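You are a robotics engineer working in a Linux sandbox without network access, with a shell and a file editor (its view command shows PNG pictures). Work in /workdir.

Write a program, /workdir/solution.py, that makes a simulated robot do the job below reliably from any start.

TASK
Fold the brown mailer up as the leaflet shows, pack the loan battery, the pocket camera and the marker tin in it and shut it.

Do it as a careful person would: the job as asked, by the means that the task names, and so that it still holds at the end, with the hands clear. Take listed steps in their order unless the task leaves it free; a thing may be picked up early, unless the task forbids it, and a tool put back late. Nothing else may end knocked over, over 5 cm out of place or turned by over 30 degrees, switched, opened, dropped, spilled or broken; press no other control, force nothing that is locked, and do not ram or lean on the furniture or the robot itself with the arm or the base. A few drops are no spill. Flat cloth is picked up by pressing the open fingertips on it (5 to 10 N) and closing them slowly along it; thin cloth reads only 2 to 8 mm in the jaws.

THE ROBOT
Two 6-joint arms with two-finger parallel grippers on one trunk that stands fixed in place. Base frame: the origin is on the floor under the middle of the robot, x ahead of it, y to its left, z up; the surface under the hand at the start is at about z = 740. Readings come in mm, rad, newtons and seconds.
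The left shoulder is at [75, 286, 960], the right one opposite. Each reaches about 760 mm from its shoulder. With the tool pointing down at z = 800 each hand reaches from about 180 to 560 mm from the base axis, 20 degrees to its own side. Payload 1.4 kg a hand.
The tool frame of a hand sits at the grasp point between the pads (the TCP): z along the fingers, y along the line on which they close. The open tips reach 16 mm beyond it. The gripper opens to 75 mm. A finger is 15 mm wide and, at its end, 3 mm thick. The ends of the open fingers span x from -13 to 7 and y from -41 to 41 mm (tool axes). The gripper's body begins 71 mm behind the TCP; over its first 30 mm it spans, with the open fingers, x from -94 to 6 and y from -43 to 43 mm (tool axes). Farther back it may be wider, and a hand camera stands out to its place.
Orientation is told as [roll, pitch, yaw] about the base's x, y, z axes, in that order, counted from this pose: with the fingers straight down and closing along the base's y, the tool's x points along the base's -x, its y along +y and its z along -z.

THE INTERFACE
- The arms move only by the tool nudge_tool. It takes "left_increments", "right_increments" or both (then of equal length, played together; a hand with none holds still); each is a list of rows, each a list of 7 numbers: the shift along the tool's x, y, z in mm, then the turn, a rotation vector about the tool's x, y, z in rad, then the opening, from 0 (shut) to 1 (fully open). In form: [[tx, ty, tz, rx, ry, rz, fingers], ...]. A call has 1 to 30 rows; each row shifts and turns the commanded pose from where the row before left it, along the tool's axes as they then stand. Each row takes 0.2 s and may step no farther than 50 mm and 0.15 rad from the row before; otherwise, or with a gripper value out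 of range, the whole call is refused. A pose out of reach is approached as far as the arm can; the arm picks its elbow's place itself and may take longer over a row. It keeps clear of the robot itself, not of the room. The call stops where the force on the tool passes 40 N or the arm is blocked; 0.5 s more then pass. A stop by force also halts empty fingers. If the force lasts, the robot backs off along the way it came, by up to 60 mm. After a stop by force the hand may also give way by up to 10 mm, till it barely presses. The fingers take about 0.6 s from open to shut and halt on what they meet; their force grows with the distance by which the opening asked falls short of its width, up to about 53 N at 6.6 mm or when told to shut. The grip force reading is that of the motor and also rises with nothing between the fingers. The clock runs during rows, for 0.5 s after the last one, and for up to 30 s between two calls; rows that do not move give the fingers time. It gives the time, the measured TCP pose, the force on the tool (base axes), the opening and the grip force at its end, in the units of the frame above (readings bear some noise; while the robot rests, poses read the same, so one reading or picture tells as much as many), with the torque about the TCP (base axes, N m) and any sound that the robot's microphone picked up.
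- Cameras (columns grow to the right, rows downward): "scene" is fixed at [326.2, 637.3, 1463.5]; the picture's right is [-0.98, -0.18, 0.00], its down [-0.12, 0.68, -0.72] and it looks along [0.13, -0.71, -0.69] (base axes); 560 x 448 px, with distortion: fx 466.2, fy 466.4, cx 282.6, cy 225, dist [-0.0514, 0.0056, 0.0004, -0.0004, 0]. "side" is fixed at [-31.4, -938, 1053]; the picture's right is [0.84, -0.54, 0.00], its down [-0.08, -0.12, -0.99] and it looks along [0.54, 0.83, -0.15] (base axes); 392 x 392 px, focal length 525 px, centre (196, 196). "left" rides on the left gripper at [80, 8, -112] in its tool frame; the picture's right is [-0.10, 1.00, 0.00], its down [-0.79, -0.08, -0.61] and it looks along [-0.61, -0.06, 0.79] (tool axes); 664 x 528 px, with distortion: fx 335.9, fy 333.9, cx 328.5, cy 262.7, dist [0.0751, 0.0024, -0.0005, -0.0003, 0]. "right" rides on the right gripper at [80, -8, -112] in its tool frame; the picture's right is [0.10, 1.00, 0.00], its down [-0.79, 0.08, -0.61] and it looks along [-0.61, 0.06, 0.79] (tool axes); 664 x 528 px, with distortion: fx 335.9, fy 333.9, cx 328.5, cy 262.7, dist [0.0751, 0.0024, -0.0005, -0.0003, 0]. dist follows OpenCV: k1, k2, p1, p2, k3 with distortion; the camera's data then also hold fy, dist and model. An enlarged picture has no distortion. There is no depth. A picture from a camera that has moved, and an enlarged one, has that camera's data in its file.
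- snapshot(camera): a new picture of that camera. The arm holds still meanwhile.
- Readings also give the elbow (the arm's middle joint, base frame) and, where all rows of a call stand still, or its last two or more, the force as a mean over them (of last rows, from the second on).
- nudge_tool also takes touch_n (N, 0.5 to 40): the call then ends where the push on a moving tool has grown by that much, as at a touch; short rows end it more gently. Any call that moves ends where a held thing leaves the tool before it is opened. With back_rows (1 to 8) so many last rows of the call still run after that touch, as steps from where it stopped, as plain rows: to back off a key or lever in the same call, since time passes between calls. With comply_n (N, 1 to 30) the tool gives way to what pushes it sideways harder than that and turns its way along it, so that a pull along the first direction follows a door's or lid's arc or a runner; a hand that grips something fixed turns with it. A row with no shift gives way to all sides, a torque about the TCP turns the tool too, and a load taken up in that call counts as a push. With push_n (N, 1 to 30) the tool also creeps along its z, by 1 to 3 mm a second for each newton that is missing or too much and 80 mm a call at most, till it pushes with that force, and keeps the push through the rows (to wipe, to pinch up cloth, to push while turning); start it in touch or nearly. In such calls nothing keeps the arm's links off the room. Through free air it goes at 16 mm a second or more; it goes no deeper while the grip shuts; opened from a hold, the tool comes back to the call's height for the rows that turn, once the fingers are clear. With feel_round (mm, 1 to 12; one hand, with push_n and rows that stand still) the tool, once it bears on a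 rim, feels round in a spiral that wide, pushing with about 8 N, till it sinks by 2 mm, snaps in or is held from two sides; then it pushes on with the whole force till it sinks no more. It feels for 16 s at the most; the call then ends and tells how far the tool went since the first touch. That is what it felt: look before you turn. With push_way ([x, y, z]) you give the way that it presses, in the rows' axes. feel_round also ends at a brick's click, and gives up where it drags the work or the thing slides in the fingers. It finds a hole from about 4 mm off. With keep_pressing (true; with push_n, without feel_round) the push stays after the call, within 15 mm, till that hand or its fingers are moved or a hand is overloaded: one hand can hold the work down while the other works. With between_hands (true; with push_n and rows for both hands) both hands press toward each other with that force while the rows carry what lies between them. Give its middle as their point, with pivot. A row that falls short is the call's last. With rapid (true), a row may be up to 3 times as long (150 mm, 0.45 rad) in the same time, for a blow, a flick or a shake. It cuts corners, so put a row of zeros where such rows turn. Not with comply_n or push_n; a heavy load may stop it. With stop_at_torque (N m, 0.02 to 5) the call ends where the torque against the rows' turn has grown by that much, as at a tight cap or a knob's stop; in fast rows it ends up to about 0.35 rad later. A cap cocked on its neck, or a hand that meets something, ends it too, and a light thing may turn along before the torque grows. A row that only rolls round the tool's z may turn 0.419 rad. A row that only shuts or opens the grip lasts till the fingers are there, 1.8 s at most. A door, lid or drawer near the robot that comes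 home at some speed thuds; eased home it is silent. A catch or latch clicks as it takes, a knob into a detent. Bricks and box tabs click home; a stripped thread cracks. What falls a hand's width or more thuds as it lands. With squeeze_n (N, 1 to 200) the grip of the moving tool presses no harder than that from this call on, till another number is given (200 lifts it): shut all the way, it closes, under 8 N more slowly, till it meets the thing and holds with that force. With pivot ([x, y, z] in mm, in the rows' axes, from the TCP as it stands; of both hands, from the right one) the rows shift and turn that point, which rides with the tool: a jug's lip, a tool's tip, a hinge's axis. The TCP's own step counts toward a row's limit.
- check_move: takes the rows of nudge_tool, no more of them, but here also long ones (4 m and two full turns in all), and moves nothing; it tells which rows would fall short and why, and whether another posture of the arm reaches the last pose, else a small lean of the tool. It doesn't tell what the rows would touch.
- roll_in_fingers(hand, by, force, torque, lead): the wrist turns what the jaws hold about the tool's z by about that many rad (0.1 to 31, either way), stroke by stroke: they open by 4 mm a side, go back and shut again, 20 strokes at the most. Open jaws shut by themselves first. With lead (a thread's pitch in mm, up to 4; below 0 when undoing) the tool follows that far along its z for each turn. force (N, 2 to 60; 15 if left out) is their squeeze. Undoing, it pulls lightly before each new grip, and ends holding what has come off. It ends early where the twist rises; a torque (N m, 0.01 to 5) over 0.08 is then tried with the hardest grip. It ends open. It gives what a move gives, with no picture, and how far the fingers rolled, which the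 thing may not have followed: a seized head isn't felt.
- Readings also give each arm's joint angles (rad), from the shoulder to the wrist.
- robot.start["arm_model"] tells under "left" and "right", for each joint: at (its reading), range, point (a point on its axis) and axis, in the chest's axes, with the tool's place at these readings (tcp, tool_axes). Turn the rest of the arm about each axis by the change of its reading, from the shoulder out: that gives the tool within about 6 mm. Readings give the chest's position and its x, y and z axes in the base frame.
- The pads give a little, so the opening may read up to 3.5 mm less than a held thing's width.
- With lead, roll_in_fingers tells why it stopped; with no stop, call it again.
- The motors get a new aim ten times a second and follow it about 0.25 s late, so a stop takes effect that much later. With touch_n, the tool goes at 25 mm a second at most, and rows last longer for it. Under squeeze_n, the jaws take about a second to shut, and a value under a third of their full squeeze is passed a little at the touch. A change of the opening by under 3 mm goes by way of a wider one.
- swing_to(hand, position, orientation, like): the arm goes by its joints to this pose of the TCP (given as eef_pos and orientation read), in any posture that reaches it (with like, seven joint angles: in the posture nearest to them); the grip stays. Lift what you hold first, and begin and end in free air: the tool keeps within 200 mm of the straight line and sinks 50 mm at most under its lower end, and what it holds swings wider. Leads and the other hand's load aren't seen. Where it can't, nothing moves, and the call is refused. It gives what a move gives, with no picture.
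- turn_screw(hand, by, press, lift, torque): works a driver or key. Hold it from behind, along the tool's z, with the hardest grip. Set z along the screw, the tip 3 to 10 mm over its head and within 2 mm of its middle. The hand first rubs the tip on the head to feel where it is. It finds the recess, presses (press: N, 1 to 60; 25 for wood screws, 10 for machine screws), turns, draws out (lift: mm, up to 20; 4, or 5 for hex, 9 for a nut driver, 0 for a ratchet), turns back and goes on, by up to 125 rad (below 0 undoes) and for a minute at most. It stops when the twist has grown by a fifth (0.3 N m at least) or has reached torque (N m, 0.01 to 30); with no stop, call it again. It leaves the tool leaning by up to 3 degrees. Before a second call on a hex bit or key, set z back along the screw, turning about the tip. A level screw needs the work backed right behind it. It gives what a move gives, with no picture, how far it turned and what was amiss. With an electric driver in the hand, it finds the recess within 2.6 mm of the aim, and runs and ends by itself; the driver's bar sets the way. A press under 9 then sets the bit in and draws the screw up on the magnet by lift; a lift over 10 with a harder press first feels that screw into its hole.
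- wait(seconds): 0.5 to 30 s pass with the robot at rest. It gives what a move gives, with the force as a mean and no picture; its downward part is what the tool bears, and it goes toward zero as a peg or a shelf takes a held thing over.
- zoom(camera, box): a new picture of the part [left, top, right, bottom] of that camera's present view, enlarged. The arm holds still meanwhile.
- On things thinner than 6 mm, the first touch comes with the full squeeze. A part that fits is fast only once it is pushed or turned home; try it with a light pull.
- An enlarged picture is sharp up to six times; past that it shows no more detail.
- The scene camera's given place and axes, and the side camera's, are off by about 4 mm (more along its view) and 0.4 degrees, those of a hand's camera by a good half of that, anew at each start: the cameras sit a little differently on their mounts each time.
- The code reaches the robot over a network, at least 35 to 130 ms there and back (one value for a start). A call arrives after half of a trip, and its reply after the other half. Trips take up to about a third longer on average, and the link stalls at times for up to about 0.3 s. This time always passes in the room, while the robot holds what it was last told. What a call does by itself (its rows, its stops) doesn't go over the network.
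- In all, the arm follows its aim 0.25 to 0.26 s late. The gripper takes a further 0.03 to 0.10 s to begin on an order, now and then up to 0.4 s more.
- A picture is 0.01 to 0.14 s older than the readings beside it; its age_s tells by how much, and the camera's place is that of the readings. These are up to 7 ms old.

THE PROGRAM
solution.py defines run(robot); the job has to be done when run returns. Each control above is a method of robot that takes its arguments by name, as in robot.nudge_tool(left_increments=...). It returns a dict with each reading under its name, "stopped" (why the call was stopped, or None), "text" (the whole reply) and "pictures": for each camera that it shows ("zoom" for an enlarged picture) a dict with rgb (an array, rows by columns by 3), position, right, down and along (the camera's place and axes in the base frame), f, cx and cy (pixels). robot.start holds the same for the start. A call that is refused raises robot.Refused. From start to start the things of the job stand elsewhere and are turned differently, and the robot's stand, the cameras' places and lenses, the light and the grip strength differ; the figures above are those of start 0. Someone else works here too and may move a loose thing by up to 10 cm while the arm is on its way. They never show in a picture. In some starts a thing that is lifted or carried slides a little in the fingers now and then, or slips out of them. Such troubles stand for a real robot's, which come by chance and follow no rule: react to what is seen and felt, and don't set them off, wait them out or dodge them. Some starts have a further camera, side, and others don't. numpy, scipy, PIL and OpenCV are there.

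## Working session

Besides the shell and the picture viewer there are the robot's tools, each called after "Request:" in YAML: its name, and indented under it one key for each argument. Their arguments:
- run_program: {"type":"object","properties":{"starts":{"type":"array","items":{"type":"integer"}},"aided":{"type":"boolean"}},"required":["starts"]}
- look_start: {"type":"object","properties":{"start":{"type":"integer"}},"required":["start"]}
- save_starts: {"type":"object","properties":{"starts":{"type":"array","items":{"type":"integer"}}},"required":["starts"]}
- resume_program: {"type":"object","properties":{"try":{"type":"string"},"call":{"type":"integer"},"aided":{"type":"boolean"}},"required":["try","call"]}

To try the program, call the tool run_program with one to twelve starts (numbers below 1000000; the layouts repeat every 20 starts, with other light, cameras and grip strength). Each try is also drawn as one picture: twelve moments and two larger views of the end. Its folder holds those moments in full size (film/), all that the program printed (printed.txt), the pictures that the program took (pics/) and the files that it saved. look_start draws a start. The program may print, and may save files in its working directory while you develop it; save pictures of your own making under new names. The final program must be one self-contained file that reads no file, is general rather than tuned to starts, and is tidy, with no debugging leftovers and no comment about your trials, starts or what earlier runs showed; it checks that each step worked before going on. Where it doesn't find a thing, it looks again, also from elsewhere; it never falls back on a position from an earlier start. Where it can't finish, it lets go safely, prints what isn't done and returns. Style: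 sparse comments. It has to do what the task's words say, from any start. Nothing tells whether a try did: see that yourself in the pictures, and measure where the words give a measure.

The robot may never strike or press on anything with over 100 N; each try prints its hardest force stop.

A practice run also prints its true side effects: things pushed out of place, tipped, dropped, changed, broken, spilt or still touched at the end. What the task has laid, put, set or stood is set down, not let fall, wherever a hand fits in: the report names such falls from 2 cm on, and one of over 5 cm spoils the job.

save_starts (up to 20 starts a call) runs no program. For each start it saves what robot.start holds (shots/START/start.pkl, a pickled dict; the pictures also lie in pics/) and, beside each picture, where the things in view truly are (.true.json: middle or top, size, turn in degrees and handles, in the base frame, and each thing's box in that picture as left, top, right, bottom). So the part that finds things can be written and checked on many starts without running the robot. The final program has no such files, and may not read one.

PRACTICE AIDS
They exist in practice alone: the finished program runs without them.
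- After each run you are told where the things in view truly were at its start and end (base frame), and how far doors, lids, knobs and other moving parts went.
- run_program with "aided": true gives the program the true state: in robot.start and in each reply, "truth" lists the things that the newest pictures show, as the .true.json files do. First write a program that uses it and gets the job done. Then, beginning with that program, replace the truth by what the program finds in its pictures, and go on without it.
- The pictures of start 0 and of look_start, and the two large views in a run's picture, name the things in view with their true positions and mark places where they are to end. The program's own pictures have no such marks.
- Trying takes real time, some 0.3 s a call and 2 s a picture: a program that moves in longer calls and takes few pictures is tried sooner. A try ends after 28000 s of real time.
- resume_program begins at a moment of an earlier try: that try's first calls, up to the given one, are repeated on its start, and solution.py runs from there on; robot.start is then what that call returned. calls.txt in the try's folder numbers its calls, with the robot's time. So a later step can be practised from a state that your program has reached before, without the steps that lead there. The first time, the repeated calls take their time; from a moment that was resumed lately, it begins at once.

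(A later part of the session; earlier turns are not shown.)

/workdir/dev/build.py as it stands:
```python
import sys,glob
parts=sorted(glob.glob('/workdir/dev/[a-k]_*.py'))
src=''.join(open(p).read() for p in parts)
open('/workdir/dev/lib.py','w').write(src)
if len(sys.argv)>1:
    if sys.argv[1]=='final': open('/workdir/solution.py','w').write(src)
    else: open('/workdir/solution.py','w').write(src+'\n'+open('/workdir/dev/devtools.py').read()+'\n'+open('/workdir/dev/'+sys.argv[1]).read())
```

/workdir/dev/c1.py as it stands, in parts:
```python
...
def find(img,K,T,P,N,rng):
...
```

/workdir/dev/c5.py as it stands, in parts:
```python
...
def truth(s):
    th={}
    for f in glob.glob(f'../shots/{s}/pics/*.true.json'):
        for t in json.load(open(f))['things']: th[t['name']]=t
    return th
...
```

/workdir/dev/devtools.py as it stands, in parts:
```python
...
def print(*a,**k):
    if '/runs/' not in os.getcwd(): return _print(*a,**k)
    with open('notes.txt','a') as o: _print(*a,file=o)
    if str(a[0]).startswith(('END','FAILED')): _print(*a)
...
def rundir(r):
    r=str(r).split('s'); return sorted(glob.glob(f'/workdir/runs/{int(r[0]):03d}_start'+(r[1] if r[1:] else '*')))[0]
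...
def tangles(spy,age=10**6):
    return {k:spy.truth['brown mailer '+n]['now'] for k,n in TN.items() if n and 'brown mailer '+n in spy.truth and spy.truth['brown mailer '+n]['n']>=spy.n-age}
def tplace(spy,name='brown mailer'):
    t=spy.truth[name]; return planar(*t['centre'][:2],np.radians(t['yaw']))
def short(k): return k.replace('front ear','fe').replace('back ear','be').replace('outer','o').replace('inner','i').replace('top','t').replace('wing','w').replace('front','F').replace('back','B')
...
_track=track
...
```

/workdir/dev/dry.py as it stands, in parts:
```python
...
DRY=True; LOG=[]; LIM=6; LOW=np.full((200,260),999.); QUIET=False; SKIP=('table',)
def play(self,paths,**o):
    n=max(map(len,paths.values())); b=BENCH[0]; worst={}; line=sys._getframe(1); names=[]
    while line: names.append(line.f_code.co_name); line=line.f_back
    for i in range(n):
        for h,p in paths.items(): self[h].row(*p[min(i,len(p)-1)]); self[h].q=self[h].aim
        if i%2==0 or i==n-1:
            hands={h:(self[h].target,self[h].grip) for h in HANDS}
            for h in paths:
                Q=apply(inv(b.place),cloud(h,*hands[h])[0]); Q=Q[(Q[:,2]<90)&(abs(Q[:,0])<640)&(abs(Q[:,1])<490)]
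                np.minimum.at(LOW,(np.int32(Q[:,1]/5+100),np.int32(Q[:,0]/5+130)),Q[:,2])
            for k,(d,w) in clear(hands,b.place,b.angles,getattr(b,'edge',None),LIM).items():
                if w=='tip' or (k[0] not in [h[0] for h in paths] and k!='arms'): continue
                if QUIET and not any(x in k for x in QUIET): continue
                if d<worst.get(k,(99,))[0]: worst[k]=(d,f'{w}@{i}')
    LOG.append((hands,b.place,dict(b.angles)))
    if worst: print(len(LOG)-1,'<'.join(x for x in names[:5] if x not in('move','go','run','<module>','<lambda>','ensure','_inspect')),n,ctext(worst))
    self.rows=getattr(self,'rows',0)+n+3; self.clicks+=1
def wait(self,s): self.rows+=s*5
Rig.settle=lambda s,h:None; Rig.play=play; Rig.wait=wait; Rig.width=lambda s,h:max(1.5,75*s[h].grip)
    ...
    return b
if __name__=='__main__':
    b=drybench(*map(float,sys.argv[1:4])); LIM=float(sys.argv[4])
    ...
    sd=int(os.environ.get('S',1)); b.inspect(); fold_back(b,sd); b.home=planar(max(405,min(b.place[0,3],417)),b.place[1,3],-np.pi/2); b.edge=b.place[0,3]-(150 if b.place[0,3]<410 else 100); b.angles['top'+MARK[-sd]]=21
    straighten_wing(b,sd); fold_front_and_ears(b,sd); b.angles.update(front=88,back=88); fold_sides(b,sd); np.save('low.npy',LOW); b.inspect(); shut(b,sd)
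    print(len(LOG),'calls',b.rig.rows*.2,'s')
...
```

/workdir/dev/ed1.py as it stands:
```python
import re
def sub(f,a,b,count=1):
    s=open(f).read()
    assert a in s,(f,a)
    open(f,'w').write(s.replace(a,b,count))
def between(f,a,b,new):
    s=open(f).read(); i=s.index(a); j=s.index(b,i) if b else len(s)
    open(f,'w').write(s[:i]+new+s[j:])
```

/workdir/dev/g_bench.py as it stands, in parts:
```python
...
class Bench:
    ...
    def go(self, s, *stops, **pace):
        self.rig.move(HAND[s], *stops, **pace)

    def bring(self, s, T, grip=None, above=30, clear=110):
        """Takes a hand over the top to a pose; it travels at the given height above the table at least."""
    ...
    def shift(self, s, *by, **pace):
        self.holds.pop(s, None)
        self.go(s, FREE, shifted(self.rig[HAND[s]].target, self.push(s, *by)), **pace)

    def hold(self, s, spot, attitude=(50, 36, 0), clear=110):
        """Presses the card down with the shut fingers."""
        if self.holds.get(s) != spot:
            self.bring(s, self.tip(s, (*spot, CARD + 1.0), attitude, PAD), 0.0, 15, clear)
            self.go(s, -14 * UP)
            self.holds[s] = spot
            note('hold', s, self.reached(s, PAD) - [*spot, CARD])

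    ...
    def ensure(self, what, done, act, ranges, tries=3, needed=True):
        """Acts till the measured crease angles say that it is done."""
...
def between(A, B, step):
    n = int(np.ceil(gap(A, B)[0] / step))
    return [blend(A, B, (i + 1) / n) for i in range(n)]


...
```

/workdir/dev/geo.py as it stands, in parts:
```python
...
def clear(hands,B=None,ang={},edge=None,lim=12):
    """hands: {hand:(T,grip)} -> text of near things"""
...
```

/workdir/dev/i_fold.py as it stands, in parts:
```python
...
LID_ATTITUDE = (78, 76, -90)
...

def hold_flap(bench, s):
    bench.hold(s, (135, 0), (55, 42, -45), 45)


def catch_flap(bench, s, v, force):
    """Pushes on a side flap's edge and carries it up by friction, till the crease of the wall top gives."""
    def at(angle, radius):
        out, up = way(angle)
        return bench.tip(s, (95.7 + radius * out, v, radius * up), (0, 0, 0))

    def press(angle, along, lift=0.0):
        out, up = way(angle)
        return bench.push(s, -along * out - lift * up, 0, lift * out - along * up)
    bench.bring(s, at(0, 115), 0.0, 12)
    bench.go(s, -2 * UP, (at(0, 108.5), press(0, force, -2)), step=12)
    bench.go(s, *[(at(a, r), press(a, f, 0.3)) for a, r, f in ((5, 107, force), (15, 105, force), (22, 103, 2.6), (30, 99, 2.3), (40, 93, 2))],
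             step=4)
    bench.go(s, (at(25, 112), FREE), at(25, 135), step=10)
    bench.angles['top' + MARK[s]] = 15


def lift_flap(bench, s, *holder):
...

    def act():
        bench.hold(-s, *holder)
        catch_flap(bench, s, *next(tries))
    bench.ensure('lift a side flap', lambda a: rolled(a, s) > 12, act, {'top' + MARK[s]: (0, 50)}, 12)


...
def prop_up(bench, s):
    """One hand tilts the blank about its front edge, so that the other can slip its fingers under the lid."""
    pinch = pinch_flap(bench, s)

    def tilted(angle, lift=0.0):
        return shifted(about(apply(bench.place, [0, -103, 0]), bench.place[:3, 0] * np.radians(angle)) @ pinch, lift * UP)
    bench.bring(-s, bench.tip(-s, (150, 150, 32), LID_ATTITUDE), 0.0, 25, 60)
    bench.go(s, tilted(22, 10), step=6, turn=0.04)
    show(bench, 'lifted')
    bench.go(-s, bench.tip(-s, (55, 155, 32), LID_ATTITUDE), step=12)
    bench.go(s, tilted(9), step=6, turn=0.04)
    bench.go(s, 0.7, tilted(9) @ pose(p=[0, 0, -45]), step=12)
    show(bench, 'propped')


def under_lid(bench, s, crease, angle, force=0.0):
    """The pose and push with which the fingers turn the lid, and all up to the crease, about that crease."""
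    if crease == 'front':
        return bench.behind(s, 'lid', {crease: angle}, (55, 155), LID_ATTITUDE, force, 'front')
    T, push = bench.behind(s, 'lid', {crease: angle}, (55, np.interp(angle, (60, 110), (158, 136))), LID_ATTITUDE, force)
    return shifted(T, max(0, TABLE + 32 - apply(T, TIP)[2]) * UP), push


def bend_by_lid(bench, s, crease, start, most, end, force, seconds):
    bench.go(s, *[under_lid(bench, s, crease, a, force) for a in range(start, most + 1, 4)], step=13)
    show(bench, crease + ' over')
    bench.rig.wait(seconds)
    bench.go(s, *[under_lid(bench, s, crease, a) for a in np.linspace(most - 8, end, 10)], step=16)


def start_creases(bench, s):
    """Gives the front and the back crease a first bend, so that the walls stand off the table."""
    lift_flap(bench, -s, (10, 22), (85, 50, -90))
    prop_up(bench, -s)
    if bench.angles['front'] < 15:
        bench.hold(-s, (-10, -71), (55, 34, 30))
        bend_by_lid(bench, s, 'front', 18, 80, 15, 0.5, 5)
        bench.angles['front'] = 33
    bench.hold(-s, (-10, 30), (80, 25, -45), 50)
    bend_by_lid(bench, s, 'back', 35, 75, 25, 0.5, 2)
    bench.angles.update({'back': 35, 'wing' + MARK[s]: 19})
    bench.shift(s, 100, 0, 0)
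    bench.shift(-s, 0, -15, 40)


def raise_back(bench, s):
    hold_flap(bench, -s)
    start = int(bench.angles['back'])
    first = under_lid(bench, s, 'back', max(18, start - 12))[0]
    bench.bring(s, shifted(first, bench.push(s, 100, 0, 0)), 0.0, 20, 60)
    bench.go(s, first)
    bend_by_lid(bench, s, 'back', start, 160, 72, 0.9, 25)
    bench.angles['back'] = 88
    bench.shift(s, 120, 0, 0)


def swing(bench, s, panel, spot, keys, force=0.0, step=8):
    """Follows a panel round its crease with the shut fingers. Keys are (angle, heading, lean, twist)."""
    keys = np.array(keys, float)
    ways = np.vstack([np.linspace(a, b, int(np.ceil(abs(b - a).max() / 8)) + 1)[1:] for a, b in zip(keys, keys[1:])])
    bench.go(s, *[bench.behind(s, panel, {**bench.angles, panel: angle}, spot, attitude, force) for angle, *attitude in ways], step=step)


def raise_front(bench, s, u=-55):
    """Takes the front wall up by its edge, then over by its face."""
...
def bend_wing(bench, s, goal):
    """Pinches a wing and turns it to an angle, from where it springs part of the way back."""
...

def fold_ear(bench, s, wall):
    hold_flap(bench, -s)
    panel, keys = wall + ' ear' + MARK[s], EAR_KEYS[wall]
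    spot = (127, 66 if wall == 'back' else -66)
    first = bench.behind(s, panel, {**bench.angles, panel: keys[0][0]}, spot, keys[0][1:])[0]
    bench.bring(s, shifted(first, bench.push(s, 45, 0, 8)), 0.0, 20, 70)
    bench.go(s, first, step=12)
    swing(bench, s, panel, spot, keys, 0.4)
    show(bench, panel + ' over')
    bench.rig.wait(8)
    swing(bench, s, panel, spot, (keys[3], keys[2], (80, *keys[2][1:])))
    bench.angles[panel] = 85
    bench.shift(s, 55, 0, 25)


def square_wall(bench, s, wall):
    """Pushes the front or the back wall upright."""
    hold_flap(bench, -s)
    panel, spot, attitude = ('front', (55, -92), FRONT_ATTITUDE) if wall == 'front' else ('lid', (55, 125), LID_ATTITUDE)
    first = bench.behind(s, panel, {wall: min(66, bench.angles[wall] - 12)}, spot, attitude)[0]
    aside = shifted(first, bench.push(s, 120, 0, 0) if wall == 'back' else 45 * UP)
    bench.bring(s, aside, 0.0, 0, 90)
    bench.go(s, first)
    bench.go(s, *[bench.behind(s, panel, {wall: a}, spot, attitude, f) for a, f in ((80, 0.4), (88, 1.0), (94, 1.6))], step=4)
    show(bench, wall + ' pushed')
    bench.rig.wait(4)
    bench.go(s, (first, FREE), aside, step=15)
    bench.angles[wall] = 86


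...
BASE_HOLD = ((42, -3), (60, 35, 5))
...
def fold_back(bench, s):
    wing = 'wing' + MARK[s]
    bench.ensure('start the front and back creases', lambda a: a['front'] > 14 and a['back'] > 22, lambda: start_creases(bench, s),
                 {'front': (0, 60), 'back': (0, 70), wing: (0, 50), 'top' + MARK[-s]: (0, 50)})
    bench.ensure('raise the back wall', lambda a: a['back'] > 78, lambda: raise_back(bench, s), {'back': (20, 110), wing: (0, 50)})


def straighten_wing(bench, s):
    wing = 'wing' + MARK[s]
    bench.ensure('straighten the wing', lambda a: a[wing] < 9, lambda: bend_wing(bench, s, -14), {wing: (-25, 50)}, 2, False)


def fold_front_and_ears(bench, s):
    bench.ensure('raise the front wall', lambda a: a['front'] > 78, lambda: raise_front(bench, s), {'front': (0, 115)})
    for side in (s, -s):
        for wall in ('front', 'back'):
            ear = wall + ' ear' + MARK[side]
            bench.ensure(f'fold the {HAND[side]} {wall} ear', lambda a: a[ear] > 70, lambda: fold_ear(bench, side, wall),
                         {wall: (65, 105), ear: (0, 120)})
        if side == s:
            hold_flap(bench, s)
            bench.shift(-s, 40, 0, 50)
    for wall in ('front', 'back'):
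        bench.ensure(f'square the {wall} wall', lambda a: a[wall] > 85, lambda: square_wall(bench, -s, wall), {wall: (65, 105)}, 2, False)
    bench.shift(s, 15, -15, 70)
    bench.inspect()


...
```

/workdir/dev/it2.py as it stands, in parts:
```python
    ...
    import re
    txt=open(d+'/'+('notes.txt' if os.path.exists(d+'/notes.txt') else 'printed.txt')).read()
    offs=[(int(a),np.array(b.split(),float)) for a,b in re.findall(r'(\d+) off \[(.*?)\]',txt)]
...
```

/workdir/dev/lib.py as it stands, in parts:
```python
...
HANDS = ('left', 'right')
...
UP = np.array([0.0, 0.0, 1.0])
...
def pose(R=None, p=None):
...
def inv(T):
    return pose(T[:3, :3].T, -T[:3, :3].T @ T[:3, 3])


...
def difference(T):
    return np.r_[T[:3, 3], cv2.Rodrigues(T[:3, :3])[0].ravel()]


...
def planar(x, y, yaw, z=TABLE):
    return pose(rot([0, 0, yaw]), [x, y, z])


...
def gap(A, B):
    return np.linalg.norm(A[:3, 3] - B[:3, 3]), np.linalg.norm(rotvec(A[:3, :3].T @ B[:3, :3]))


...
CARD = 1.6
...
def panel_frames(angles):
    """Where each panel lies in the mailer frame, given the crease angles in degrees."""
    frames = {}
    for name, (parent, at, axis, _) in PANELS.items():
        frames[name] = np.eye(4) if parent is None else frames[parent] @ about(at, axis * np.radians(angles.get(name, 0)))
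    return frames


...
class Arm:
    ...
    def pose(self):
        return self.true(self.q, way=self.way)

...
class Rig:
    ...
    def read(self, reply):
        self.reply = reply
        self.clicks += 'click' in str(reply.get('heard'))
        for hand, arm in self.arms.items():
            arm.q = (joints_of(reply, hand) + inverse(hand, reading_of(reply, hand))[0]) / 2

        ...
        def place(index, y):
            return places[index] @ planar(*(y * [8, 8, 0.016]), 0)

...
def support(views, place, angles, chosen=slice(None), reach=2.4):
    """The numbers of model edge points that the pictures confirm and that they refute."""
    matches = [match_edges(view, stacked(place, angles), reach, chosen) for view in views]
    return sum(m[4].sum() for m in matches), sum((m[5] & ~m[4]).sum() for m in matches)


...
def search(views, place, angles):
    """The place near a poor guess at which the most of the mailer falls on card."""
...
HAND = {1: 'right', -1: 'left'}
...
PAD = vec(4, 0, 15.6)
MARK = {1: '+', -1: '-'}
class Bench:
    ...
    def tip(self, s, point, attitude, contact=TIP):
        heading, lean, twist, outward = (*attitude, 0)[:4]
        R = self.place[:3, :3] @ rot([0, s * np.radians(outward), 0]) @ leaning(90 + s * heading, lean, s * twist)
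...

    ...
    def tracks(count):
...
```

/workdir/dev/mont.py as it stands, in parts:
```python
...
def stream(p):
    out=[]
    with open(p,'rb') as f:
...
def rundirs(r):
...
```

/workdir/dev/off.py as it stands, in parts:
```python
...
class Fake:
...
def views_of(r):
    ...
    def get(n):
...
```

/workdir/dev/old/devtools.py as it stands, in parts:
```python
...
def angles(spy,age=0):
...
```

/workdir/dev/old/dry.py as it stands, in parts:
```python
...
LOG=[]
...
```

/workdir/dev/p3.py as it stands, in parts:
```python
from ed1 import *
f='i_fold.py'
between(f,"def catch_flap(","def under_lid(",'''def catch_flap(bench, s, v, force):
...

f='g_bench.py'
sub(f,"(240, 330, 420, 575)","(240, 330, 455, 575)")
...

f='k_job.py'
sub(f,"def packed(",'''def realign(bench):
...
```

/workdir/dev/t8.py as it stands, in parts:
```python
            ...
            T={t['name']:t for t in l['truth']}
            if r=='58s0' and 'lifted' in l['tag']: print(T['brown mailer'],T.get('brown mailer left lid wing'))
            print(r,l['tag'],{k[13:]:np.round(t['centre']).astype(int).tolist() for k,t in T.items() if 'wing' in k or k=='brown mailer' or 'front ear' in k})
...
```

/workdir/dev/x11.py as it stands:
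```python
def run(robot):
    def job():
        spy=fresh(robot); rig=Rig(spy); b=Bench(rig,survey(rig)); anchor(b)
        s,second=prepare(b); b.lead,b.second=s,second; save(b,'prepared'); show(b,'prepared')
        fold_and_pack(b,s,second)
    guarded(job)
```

```bash
cd /workdir/dev; cat > t9.py <<'E'
exec(open('/workdir/dev/off.py').read())
res=[]
for spot in ((42,-3),(40,-12),(30,-8),(20,-12)):
  for att in [(h,l,t) for h in (45,55,65,75) for l in (28,35,42) for t in (-15,5,25,45)]:
    worst=(99,'')
    for xc,s in ((405,1),(445,-1)):
      b=Bench(None,planar(xc,10,-np.pi/2)); T=b.tip(s,(*spot,CARD),att,PAD); m=MARK[s]
      ang={'front':94,'back':96,'top'+m:21,'front ear'+m:88,'back ear'+m:88}
      c=clear({HAND[s]:(T,0)},b.place,ang,None,25)
      for k,v in c.items():
        if v[1]!='tip' and k[2:] not in('table','base'): worst=min(worst,(v[0],k+v[1]))
      if worst[0]<4: break
    res.append((round(worst[0],1),spot,att,worst[1]))
for r in sorted(res)[::-1][:14]: print(r)
print([r for r in res if r[1]==(42,-3) and r[2]==(55,35,5)])
E
time python3 t9.py; cat h_items.py | sed -n 150,357p
```

```text
(np.float64(2.4), (42, -3), (55, 28, 45), 'r:frontfinger')
(np.float64(1.7), (42, -3), (55, 35, 25), 'r:frontfinger')
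(np.float64(1.6), (42, -3), (65, 28, 45), 'r:tuckj5')
(np.float64(1.6), (42, -3), (45, 28, 25), 'r:frontfinger')
(np.float64(1.5), (42, -3), (45, 28, 45), 'r:frontfinger')
(np.float64(1.4), (42, -3), (75, 42, 5), 'r:inner+cam')
(np.float64(1.4), (30, -8), (75, 28, 25), 'r:tuckj5')
(np.float64(1.2), (30, -8), (65, 35, 25), 'r:frontfinger')
(np.float64(1.0), (42, -3), (65, 35, 25), 'r:tuckj5')
(np.float64(0.7), (42, -3), (55, 28, 25), 'r:tuckj5')
(np.float64(0.6), (42, -3), (65, 28, 25), 'r:tuckj5')
(np.float64(0.6), (42, -3), (55, 35, 5), 'r:lidbody')
(np.float64(0.6), (40, -12), (75, 28, 5), 'r:tuckj5')
(np.float64(0.6), (30, -8), (65, 28, 25), 'r:tuckj5')
[(np.float64(0.6), (42, -3), (55, 35, 5), 'r:lidbody')]


def opening_for(name, turn):
    return min(75, width_for(name, turn) + 24)


def gripped(name, place, turn):
    """The spot of a thing that comes between the fingers."""
    return place @ pose(p=[9 * (width_for(name, turn) == 54), 0, 0])


def go_round(bench, s, grip=None):
    """Takes a hand to the side of the mailer, if its lid is up."""
    if bench.angles['back'] > 45 and gap(bench.rig[HAND[s]].target, parked(HAND[s]))[0] > 20:
        bench.bring(s, bench.tip(s, (235, -10, 140), (10, 30, 0)), grip, 0, 110)


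def look_at(bench, spot, distance):
    """A picture of a spot by the hand that is nearer to it; None if it cannot get there."""
    s = 1 if spot[1] < bench.place[1, 3] else -1
    for farther, lean, twist in [(d, lean, twist) for d in (0, 50, 110) for twist in (0, -45, 45) for lean in (-15, 5, 25)]:
        T = viewpoint(bench.rig, HAND[s], vec(*spot[:2], TABLE), distance + farther, lean, twist)
        if T is not None and room(bench, s, T, 75) > 0.4:
            if bench.reached(s)[0] < 150:
                go_round(bench, s)
            bench.bring(s, T, 1.0, 0, 100)
            return bench.rig.look(HAND[s])
    return None


def locate(bench, name):
    """Finds a thing with a hand camera: where it was, else where the scene camera shows it, else all over the mat."""
    table = bench.table

    def spots():
        if name in bench.things:
            yield bench.things.pop(name)[:3, 3], 220
        found = find_thing(bench.rig.look('scene', vec(table.edge + 220, table.middle, TABLE), 380), name, table.edge)
        if found is not None:
            yield found[0][:3, 3], 220
        for y in (table.right + 70, table.left - 70, table.middle):
            for x in (90, 260, 420):
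                yield vec(table.edge + x, y), 330
    for spot, distance in spots():
        for _ in range(2):
            view = look_at(bench, spot, distance)
            found = None if view is None else find_thing(view, name, table.edge)
            if found is None:
                break
            bench.things[name] = found[0]
            if np.linalg.norm(found[0][:2, 3] - spot[:2]) < 45:
                break
            spot, distance = found[0][:3, 3], 220
        if name in bench.things:
            return bench.things[name]
    raise Unfinished('the ' + name + ' was not found')


def take(bench, name, s, turn, lean):
    """Grasps and lifts a thing, if it is still where it was seen."""
    rig, hand, place = bench.rig, HAND[s], bench.things[name]
    T = grasp_pose(gripped(name, place, turn), turn, lean)
    bench.bring(s, shifted(T, 45 * UP), opening_for(name, turn) / 75, 0, 80)
    now, share = fit_thing(rig.look(hand), name, place)
    note('hover', name, round(share, 2), difference(inv(place) @ now)[[0, 1, 5]] * [1, 1, 57])
    if share < 0.45 or gap(now, place)[0] > 9:
        raise Mishap('it has moved')
    bench.go(s, T, step=10)
    rig.grasp(hand, 30)
    bench.go(s, shifted(T, 60 * UP), step=12)
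    check_hold(bench, name, s, turn)


def check_hold(bench, name, s, turn):
    note('width', name, bench.rig.width(HAND[s]))
    if abs(bench.rig.width(HAND[s]) + 1.5 - width_for(name, turn)) > 5:
        raise Mishap('it is not in the fingers')


def put(bench, name, s, turn, T, spare, above):
    bench.bring(s, shifted(T, above * UP), None, 0, 90)
    check_hold(bench, name, s, turn)
    bench.go(s, shifted(T, 10 * UP), shifted(T, -2 * UP), step=7)
    note('put', name, bench.rig[HAND[s]].pose[:3, 3] - T[:3, 3])
    if gap(T, bench.rig[HAND[s]].pose)[0] > 14:
        bench.go(s, shifted(T, above * UP))
        raise Mishap('something is in the way')
    bench.go(s, min(1.0, (width_for(name, turn) + 2 * spare) / 75))
    bench.go(s, shifted(T, (above + 15) * UP), step=12)


def carry(bench, name, grasp, place, into_box=False, tilt=0.0):
    """Takes a thing to a place; where that fails with the thing in the hand, it is put back."""
    s, turn, lean = grasp
    try:
        take(bench, name, s, turn, lean)
        if into_box:
            go_round(bench, s)
        put(bench, name, s, turn, grasp_pose(gripped(name, place, turn), turn, lean, tilt), *((2.2, 62) if into_box else (7, 35)))
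    except Mishap:
        if bench.rig[HAND[s]].grip == 0 and bench.rig.width(HAND[s]) > 15:
            T = grasp_pose(gripped(name, bench.things[name], turn), turn, lean)
            if into_box:
                go_round(bench, s)
            bench.bring(s, T, None, 35, 90)
            bench.go(s, 1.0)
        raise
    bench.things[name] = place


# ---------------------------------------------------------------- making room

class Table:
    """The mat, and how far each spot of it is from anything else."""

    def __init__(self, views, blank):
        mat = np.any([is_mat(from_above(view)) for view in views], 0) | (blank_mask(blank, GRID.shape[:2], GRID[0, 0, :2], GRID_STEP) > 0)
        _, labels, stats, _ = cv2.connectedComponentsWithStats(cv2.morphologyEx(np.uint8(mat), cv2.MORPH_OPEN, np.ones((7, 7), np.uint8)))
        mat = labels == 1 + stats[1:, 4].argmax()
        x, y = GRID[..., 0], GRID[..., 1]
        bare = mat & (cv2.dilate(blank_mask(blank, mat.shape, GRID[0, 0, :2], GRID_STEP), np.ones((11, 11), np.uint8)) == 0)
        self.edge = x[bare.sum(1) > 25, 0].min() - 12
        self.right, self.left = y[0, bare.sum(0) > 25][[0, -1]]
        self.middle = (self.right + self.left) / 2
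        near = (x > self.edge) & (x < self.edge + 395) & (y > self.right - 12) & (y < self.left + 45)
        self.clearance = cv2.distanceTransform(np.uint8((near | mat) & (x > self.edge)), cv2.DIST_L2, 3) * GRID_STEP

    def spare(self, points):
        rows, columns = np.moveaxis(np.int32((points[..., :2] - GRID[0, 0, :2]) / GRID_STEP), -1, 0)
        return self.clearance[np.clip(rows, 0, len(GRID) - 1), np.clip(columns, 0, GRID.shape[1] - 1)]


# Where the blank lies and the hands pass low, as (u, u, v, v) in the mailer frame, with +u on the leading side.
BLANK_ZONES = ((-204, 204, -52, 52), (-141, 141, -103, 103), (-132, 132, 103, 200), (-84, 84, 200, 249))
BACK_ZONES = BLANK_ZONES + ((-266, 238, -60, 60), (100, 305, 122, 238), (130, 215, 60, 122))
SIDE_ZONES = ((-266, 376, -76, 26), (-266, 238, -76, 60), (-238, 232, -76, 100), (-212, 212, -103, 152), (215, 320, -190, -130))


def outside(points, zones):
    """How far points lie outside all zones, each given as (mailer place, leading side, rectangles)."""
    least = np.full(points.shape[:-1], np.inf)
    for place, s, boxes in zones:
        u, v, _ = np.moveaxis(apply(inv(place), points), -1, 0)
        for u0, u1, v0, v1 in boxes:
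            du, dv = np.maximum(u0 - s * u, s * u - u1), np.maximum(v0 - v, v - v1)
            least = np.minimum(least, np.minimum(np.maximum(du, dv), 0) + np.hypot(np.maximum(du, 0), np.maximum(dv, 0)))
    return least


def find_spot(bench, name, grasp, zones, wishes):
    """Where a hand can set a thing down outside the zones, best also outside the wished ones, and pick it up for packing."""
    s, turn, lean = grasp
    hand, spots = HAND[s], GRID[::4, ::4].reshape(-1, 3)
    spots = spots[(bench.table.spare(spots) > 30) & (abs(distance_to(hand, spots.T) - 420) < 240) & (s * spots[:, 1] < 60)]
    spots = spots[outside(spots, zones) > 20]
    others = [place[:3, 3] for other, place in bench.things.items() if other != name]
    apart = cdist(spots, others + [np.zeros(3)]).min(1)
    options = []
    for aside in (0, -30, 30, -60, 60):
        yaws = np.radians(heading_to(hand, spots.T) + aside - turn)
        points = spots[:, None] + np.einsum('nij,kj->nki', Rotation.from_euler('z', yaws[:, None]).as_matrix(), footprint(name))
        far = np.clip((spots[:, 0] - bench.table.edge - 330) / 3, 0, 15)
        spare = np.minimum(outside(points, zones), bench.table.spare(points) - 6 - far[:, None]).min(1)
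        rank = np.minimum(spare, 15) + np.clip(outside(points, wishes).min(1), -10, 15) - abs(aside) / 30
        rank -= np.linalg.norm(spots - bench.things[name][:3, 3], axis=1) / 150
        rank -= np.clip(100 - apart, 0, None) / 2
        free = (spare > 2) & (apart > 78)
        options += [(r, *spot[:2], yaw) for r, spot, yaw in zip(rank[free], spots[free], yaws[free])]
    for _, *where in sorted(options, reverse=True)[:900]:
        place = planar(*where)
        if room(bench, s, grasp_pose(gripped(name, place, turn), turn, lean), width_for(name, turn) + 14, name) > 0.3:
            if grasps(bench, name, place, True):
                return place
    return None


def move_aside(bench, name, zones, wishes=()):
    for _, *grasp in grasps(bench, name, bench.things[name], False)[:4]:
        place = find_spot(bench, name, grasp, zones, wishes)
        if place is not None:
            return carry(bench, name, grasp, place)
    raise Mishap('there is no way to move it aside')


def clear_zones(bench, zones, wishes=()):
    """Moves the things out of the zones."""
    def in_the_way(name):
        return outside(apply(bench.things[name], footprint(name)), zones).min() < 1
    if not any(in_the_way(name) for name in THINGS):
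        return
    if bench.holds:
        bench.let_go()
    bench.park()
    for name in list(THINGS) * 3:
        if in_the_way(name):
            try:
                locate(bench, name)
                if in_the_way(name):
                    move_aside(bench, name, zones, wishes)
                    locate(bench, name)
            except Mishap as mishap:
                print('While trying to move the ' + name + ':', mishap)
                bench.let_go()
            for s in HAND:
                go_round(bench, s)
            bench.park()
    if any(in_the_way(name) for name in THINGS):
        raise Unfinished('could not make room for folding')
real	0m1.819s
user	0m1.935s
sys	0m0.055s
```

```bash
cd /workdir/dev; cp i_fold.py g_bench.py f_track.py old/; cat > p4.py <<'E'
from ed1 import sub, between
sub('g_bench.py','''    def hold(self, s, spot, attitude=(50, 36, 0), clear=110):
        """Presses the card down with the shut fingers."""
        if self.holds.get(s) != spot:
            self.bring(s, self.tip(s, (*spot, CARD + 1.0), attitude, PAD), 0.0, 15, clear)
            self.go(s, -14 * UP)''','''    def hold(self, s, spot, attitude, clear=110, grip=0.0):
        """Presses the card down with the fingertips."""
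        if self.holds.get(s) != spot:
            self.bring(s, self.tip(s, (*spot, CARD + 1.0), attitude, PAD), grip, 15, clear)
            self.go(s, -15 * UP)''')
sub('i_fold.py','''def catch_flap(''','''def straddle(bench, s):
    """Holds the box with the fingers wide apart, so that it cannot turn."""
    bench.hold(s, (100, 5), (0, 33, 0), 90, 0.92)


def catch_flap(''')
sub('i_fold.py','''(150, 150, 32), LID_ATTITUDE), 0.0, 25, 60)
    bench.go(s, tilted(22, 10), step=6, turn=0.04)''','''(155, 150, 32), LID_ATTITUDE), 0.0, 25, 60)
    bench.go(s, tilted(27, 14), step=8, turn=0.05)''')
sub('i_fold.py','''    bench.go(-s, bench.tip(-s, (55, 155, 32), LID_ATTITUDE), step=12)
    bench.go(s, tilted(9), step=6, turn=0.04)
    bench.go(s, 0.7, tilted(9) @ pose(p=[0, 0, -45]), step=12)''','''    bench.go(-s, bench.tip(-s, (60, 155, 32), LID_ATTITUDE), step=12)
    bench.go(s, tilted(14), step=6, turn=0.04)
    bench.go(s, 0.7, tilted(14) @ pose(p=[0, 0, -60]), step=12)''')
sub('i_fold.py',"(55, 155), LID_ATTITUDE, force, 'front')","(60, 155), LID_ATTITUDE, force, 'front')")
sub('i_fold.py',"{crease: angle}, (55, np.interp(","{crease: angle}, (60, np.interp(")
between('i_fold.py','def start_creases','def swing','''def start_creases(bench, s):
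    """Gives the front and the back crease a first bend, so that the walls stand off the table. The fingers stay under the lid."""
    lift_flap(bench, -s, (10, 22), (85, 50, -90))
    prop_up(bench, -s)
    if bench.angles['front'] < 15:
        bench.hold(-s, (-10, -71), (55, 34, 30))
        bend_by_lid(bench, s, 'front', 18, 80, 15, 0.5, 5)
        bench.angles['front'] = 33
    bench.hold(-s, *BASE_HOLD, 50)
    bend_by_lid(bench, s, 'back', 34, 82, 18, 0.9, 3)
    bench.angles.update({'back': 38, 'wing' + MARK[s]: 19})
    bench.holds[s] = 'lid'
    bench.shift(-s, 20, -15, 40)


def raise_back(bench, s):
    if s not in bench.holds and bench.angles['back'] < 50:
        start_creases(bench, s)
    hold_flap(bench, -s)
    if s not in bench.holds:
        bench.bring(s, bench.tip(s, (160, 165, 32), LID_ATTITUDE), 0.0, 20, 60)
        bench.go(s, bench.tip(s, (60, 165, 32), LID_ATTITUDE))
    bend_by_lid(bench, s, 'back', min(70, int(bench.angles['back'])), 160, 72, 0.9, 25)
    bench.angles['back'] = 88
    bench.shift(s, 120, 0, 0)


''')
sub('i_fold.py','''def fold_ear(bench, s, wall):
    hold_flap(bench, -s)''','''def fold_ear(bench, s, wall):
    straddle(bench, -s)''')
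sub('i_fold.py','''upright."""
    hold_flap(bench, -s)''','''upright."""
    straddle(bench, -s)''')
sub('i_fold.py','''    wing = 'wing' + MARK[s]
    bench.ensure('straighten the wing', lambda a: a[wing] < 9, lambda: bend_wing(bench, s, -14), {wing: (-25, 50)}, 2, False)''',
'''    def act():
        straddle(bench, -s)
        bend_wing(bench, s, -14)
    wing = 'wing' + MARK[s]
    bench.ensure('straighten the wing', lambda a: a[wing] < 9, act, {wing: (-25, 50)}, 2, False)''')
sub('i_fold.py','''            hold_flap(bench, s)
            bench.shift(-s, 40, 0, 50)''','''            straddle(bench, s)
            bench.shift(-s, 0, -40, 70)''')
sub('i_fold.py','bench.shift(s, 15, -15, 70)','bench.shift(s, 0, -40, 70)')
sub('dry.py',"if w=='tip' or (k[0] not in [h[0] for h in paths] and k!='arms'): continue","if w=='tip' or (k[0] not in [h[0] for h in paths] and k!='arms'): continue")
sub('dry.py',"    LOG.append(","""    if BEHIND and len(paths)==1:
        ang,fixed=BEHIND[-1]; h=[x for x in HANDS if x not in paths][0]
        for k,(d,w) in clear({h:hands[h]},b.place@inv(panel_frames(ang)[fixed]),{**b.angles,**ang},None,LIM+4).items():
            if w!='tip' and k[2:] not in('table','reach','shelf') and not QUIET: worst['HELD '+k]=(d,w)
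    BEHIND.clear()
    LOG.append(""")
sub('dry.py',"def wait(self,s)","""BEHIND=[]; _behind=Bench.behind
def behind(self,s,panel,angles,spot,att,force=0.,fixed='base',face=-1):
    BEHIND.append((angles,fixed)); return _behind(self,s,panel,angles,spot,att,force,fixed,face)
Bench.behind=behind
def wait(self,s)""")
E
python3 p4.py; python3 build.py; S=-1 python3 dry.py 405 3 -90 4 2>&1 | cut -c1-200 | head -32; for a in "345 -15" "445 20"; do for S in 1 -1; do echo $a $S; S=$S python3 dry.py $a -90 -6 2>&1 | cut -c1-160 | head -12; done; done
```

```text
36 bend_by_lid<raise_back 32 l:wing-=-1(finger@8)
37 bend_by_lid<raise_back 12 l:wing-=-0(finger@11)
47 bend_wing<act 8 l:wing-=-1(finger@4)
50 bring<hold<hold_flap<raise_front 12 r:wing+=1(finger@8)
72 swing<fold_ear 21 l:front ear-=1(finger@20) l:back ear-=4(finger@20)
73 swing<fold_ear 9 l:front ear-=2(finger@0)
90 swing<fold_ear 21 r:front ear+=1(finger@20) r:back ear+=4(finger@20)
91 swing<fold_ear 9 r:front ear+=2(finger@0)
125 second_side 10 r:top+=-1(finger@6) r:inner+=-1(finger@8)
127 second_side 10 r:top+=-1(finger@2) r:inner+=-1(finger@0)
140 bring<clamp<fold_wing 4 r:front=3(finger@3)
141 grasp<clamp<fold_wing 6 r:front=3(finger@0)
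142 clamp<fold_wing 2 r:front=3(finger@0)
153 fold_wing 12 l:wing-=-1(finger@10)
154 fold_wing<shut 8 l:wing-=-1(finger@4) l:tuck=0(finger@4)
155 fold_wing 7 l:lid=2(finger@0) l:tuck=2(finger@0) l:wing-=-1(finger@2)
158 unclamp<shut 3 r:front=3(finger@0)
159 shift<unclamp<shut 4 r:front=3(finger@0)
162 bring<clamp<fold_wing 4 l:front=3(finger@3)
163 grasp<clamp<fold_wing 6 l:front=3(finger@0)
164 clamp<fold_wing 2 l:front=3(finger@0)
169 bend_wing 15 r:wing+=-1(finger@2)
175 fold_wing 12 r:wing+=-1(finger@4)
176 fold_wing<shut 8 r:wing+=-1(finger@4) r:tuck=0(finger@4)
177 fold_wing 7 r:lid=2(finger@0) r:tuck=2(finger@0) r:wing+=-1(finger@0)
187 unclamp<shut 3 l:front=3(finger@0)
188 shift<unclamp<shut 4 l:front=3(finger@0)
196 shut_lid<shut 6 l:lid=-1(finger@2) l:wing-=-1(finger@2)
197 shut_lid<shut 6 l:wing-=0(finger@4) l:tuck=-1(finger@2) l:lid=-1(finger@5)
198 shut_lid<shut 5 l:tuck=-1(finger@0) l:lid=-1(finger@4) l:wing-=4(finger@4)
200 shut_lid 12 l:tuck=-1(finger@11) l:lid=-1(finger@11)
204 calls 601.8000000000001 s
345 -15 1
216 calls 626.2 s
345 -15 -1
216 calls 626.0 s
445 20 1
205 bring<shut_lid<shut 14 r:reach=5(@12)
216 calls 623.8000000000001 s
445 20 -1
205 bring<shut_lid<shut 14 l:reach=5(@12)
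216 calls 623.4000000000001 s
```

```bash
cd /workdir/dev; cat > p5.py <<'E'
from ed1 import sub, between
between('i_fold.py','def straighten_wing','    for side in (s, -s):','''def straighten_wing(bench, s):
    straddle(bench, -s)
    bend_wing(bench, s, -14)


def fold_front_and_ears(bench, s):
    wing = 'wing' + MARK[s]
    bench.ensure('raise the front wall', lambda a: a['front'] > 78, lambda: raise_front(bench, s), {'front': (0, 115)})
    bench.ensure('straighten the wing', lambda a: a[wing] < 9, lambda: straighten_wing(bench, s), {wing: (-25, 50)}, 2, False)
''')
sub('k_job.py','    straighten_wing(bench, s)\n','')
sub('dry.py','straighten_wing(b,sd); ','')
E
python3 p5.py; python3 build.py; S=-1 python3 dry.py 405 3 -90 6 2>&1 | cut -c1-200 | head -22
cat > tr.py <<'E'
"""python3 tr.py RUN[,RUN] [v]: tracker against truth on logged inspections"""
exec(open('/workdir/dev/off.py').read()); DRY=True
from mont import rundirs
class S_: pass
def cases(runs):
    for r in [d.split('/')[-1].replace('_start','s') for x in runs.split(',') for d in rundirs(x)]:
        if not os.path.exists(rundir(r)+'/tracks.pk'): continue
        get=views_of(r)
        for t in stream(rundir(r)+'/tracks.pk'):
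            spy=S_(); spy.truth=t['truth']; spy.n=max(t['ns']); m=spy.truth.get('brown mailer')
            if t['off'] is None or m is None or m['n']<min(t['ns']) or m['centre'][2]<735: continue
            T=t['off']@tplace(spy)
            if gap(T,t['place'])[0]>130: continue
            yield r,spy.n,t,lambda t=t,get=get:[get(n) for n in t['ns']],T,tangles(spy,len(t['ns'])-1),tangles(spy),m['tilt']
def merged(x,locked): return {k:(v+x.get('inner'+k[3:],0) if k[:3]=='top' else v) for k,v in x.items() if k[:5]!='inner' and k not in locked}
if __name__=='__main__':
    n=bad=0; t0=time.time(); E=[]
    for r,c,t,views,T,ta,tall,tilt in cases(sys.argv[1]):
        if len(sys.argv)>2 and f'{r[1:]}:{c}' not in sys.argv[2].split(','): continue
        V=views(); p,a,e=_track(V,t['place'],t['angles'],t['ranges'],t['locked']); d=difference(inv(T)@p)
        err={k:merged(a,t['locked'])[k]-v for k,v in merged(tall,t['locked']).items() if k in ta}; n+=1
        isbad=np.hypot(*d[:2])>4.5 or abs(d[5])>.04 or any(abs(x)>7 for x in err.values()); bad+=isbad
        if isbad or len(sys.argv)>2:
            print(r,c,len(V),'tilt',tilt,f'err {d[0]:.0f},{d[1]:.0f},{np.degrees(d[5]):.0f}',' '.join(f'{short(k)}:{x:+.0f}(={merged(tall,[])[k]:.0f})' for k,x in err.items() if abs(x)>4),list(map(short,t['ranges'])),'sup',support(V,p,a),'true',support(V,T,{**t['angles'],**tall}),'moved',round(gap(T,t['place'])[0]))
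    print(n,'cases',bad,'bad',round(time.time()-t0),'s')
E
python3 tr.py 58 | sed 's/np.int64//g' | cut -c1-230
```

```text
36 bend_by_lid<raise_back 32 l:wing-=-1(finger@8)
37 bend_by_lid<raise_back 12 l:wing-=-0(finger@11)
53 bend_wing<straighten_wing 8 l:wing-=-1(finger@4)
59 swing<fold_ear 23 l:front ear-=4(finger@22) l:wing-=5(body@22)
66 swing<fold_ear 21 l:back ear-=4(finger@20) l:front ear-=1(finger@20)
67 swing<fold_ear 9 l:front ear-=2(finger@0) l:back ear-=6(finger@0)
77 swing<fold_ear 23 r:front ear+=4(finger@22) r:wing+=5(body@22)
84 swing<fold_ear 21 r:back ear+=4(finger@20) r:front ear+=1(finger@20) r:inner+=5(body@20)
85 swing<fold_ear 9 r:front ear+=2(finger@0) r:back ear+=6(finger@0)
119 second_side 10 r:top+=-1(finger@6) r:inner+=-1(finger@8)
121 second_side 10 r:top+=-1(finger@2) r:inner+=-1(finger@0)
134 bring<clamp<fold_wing 4 r:front=3(finger@3)
135 grasp<clamp<fold_wing 6 r:front=3(finger@0)
136 clamp<fold_wing 2 r:front=3(finger@0)
147 fold_wing 12 l:wing-=-1(finger@10)
148 fold_wing<shut 8 l:wing-=-1(finger@4) l:tuck=0(finger@4)
149 fold_wing 7 l:lid=2(finger@0) l:tuck=2(finger@0) l:wing-=-1(finger@2)
152 unclamp<shut 3 r:front=3(finger@0)
153 shift<unclamp<shut 4 r:front=3(finger@0)
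156 bring<clamp<fold_wing 4 l:front=3(finger@3)
157 grasp<clamp<fold_wing 6 l:front=3(finger@0)
158 clamp<fold_wing 2 l:front=3(finger@0)
058s1 155 3 tilt 22 err 61,30,-7 t+:+11(=25) ['F', 'B', 'w-', 't+'] sup ((36), (178)) true ((17), (278)) moved 11
058s2 180 3 tilt 3 err -27,11,13 F:-30(=35) B:+65(=2) o+:-6(=6) t-:-6(=6) ['F', 'B', 'w-', 't+'] sup ((23), (287)) true ((82), (222)) moved 39
058s2 223 3 tilt 24 err -2,-2,-1 F:-25(=35) t+:+24(=28) ['F', 'B', 'w-', 't+'] sup ((217), (119)) true ((14), (286)) moved 8
058s2 250 3 tilt 24 err -13,21,-2 F:-7(=36) t+:+8(=29) ['F', 'B', 'w-', 't+'] sup ((34), (243)) true ((15), (254)) moved 22
058s2 266 3 tilt 23 err -14,29,-3  [] sup ((22), (277)) true ((22), (246)) moved 22
058s2 296 3 tilt 23 err -26,-5,-1  [] sup ((29), (234)) true ((19), (251)) moved 19
058s15 192 2 tilt 0 err -0,-0,0 o+:-8(=8) ['t+'] sup ((219), (21)) true ((217), (25)) moved 1
058s15 240 3 tilt 0 err 1,1,-0 F:+7(=10) o+:-40(=-6) be-:+9(=-9) w-:+7(=-7) [] sup ((122), (153)) true ((76), (138)) moved 21
058s15 334 3 tilt 0 err -1,-2,0 F:+5(=10) t+:-36(=94) be-:+5(=-5) ['F', 'B', 'w-', 't+'] sup ((273), (83)) true ((184), (166)) moved 2
058s15 346 3 tilt 0 err -1,-2,0 t+:-37(=94) ['F', 'B', 'w-', 't+'] sup ((262), (105)) true ((185), (153)) moved 0
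058s18 161 3 tilt 14 err 15,-13,-6 F:+31(=34) B:+46(=15) t+:-12(=12) t-:-12(=28) ['F', 'B', 'w+', 't-'] sup ((38), (230)) true ((21), (258)) moved 31
058s18 177 3 tilt 16 err 10,17,0  [] sup ((43), (253)) true ((13), (285)) moved 6
058s18 204 3 tilt 20 err 3,26,2 F:+7(=34) ['F', 'B', 'w+', 't-'] sup ((35), (225)) true ((13), (283)) moved 18
058s18 220 3 tilt 18 err 2,20,3 t+:-6(=18) [] sup ((40), (218)) true ((16), (289)) moved 10
112 cases 14 bad 29 s
```

```bash
cd /workdir/dev; python3 build.py x11.py; cat > nt.py <<'E'
"""python3 nt.py RUN[sS] [from-pattern] [lines] [to-pattern]: condensed notes"""
import sys,re
from mont import rundirs
a=sys.argv; pat=a[2] if len(a)>2 else 'CK prepared'; N=int(a[3]) if len(a)>3 else 999
for x in a[1].split(','):
  for d in rundirs(x):
    L=[l.strip() for l in open(d+'/notes.txt') if not re.search('FOUND|MISSED|support| hold |width |misfit',l) or 'ITEMBAD' in l]
    i=next((k for k,l in enumerate(L) if re.search(pat,l)),None)
    if i is None: continue
    L=L[i:i+N]; j=next((k for k,l in enumerate(L) if len(a)>4 and k and re.search(a[4],l)),None); L=L[:j]
    print('==',d.split('/')[-1]); out=[]
    for l in L:
        l=re.sub(r' \d\.\ds t=',' t=',l); l=re.sub(r'\s+',' ',l).replace(' tilt 0','').replace('While trying to','WHILE')
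        if l.startswith('SHORT'): l=l[:10]+l[l.find('row'):][:60]
        if l.startswith('SHORT') and out and out[-1].startswith(('SHORT','..')): continue
        out.append(l[:150])
    print(' ; '.join(out).replace('; WHILE','\nWHILE')) if '-w' in a or True else None
E
```

```text
(no output)
```

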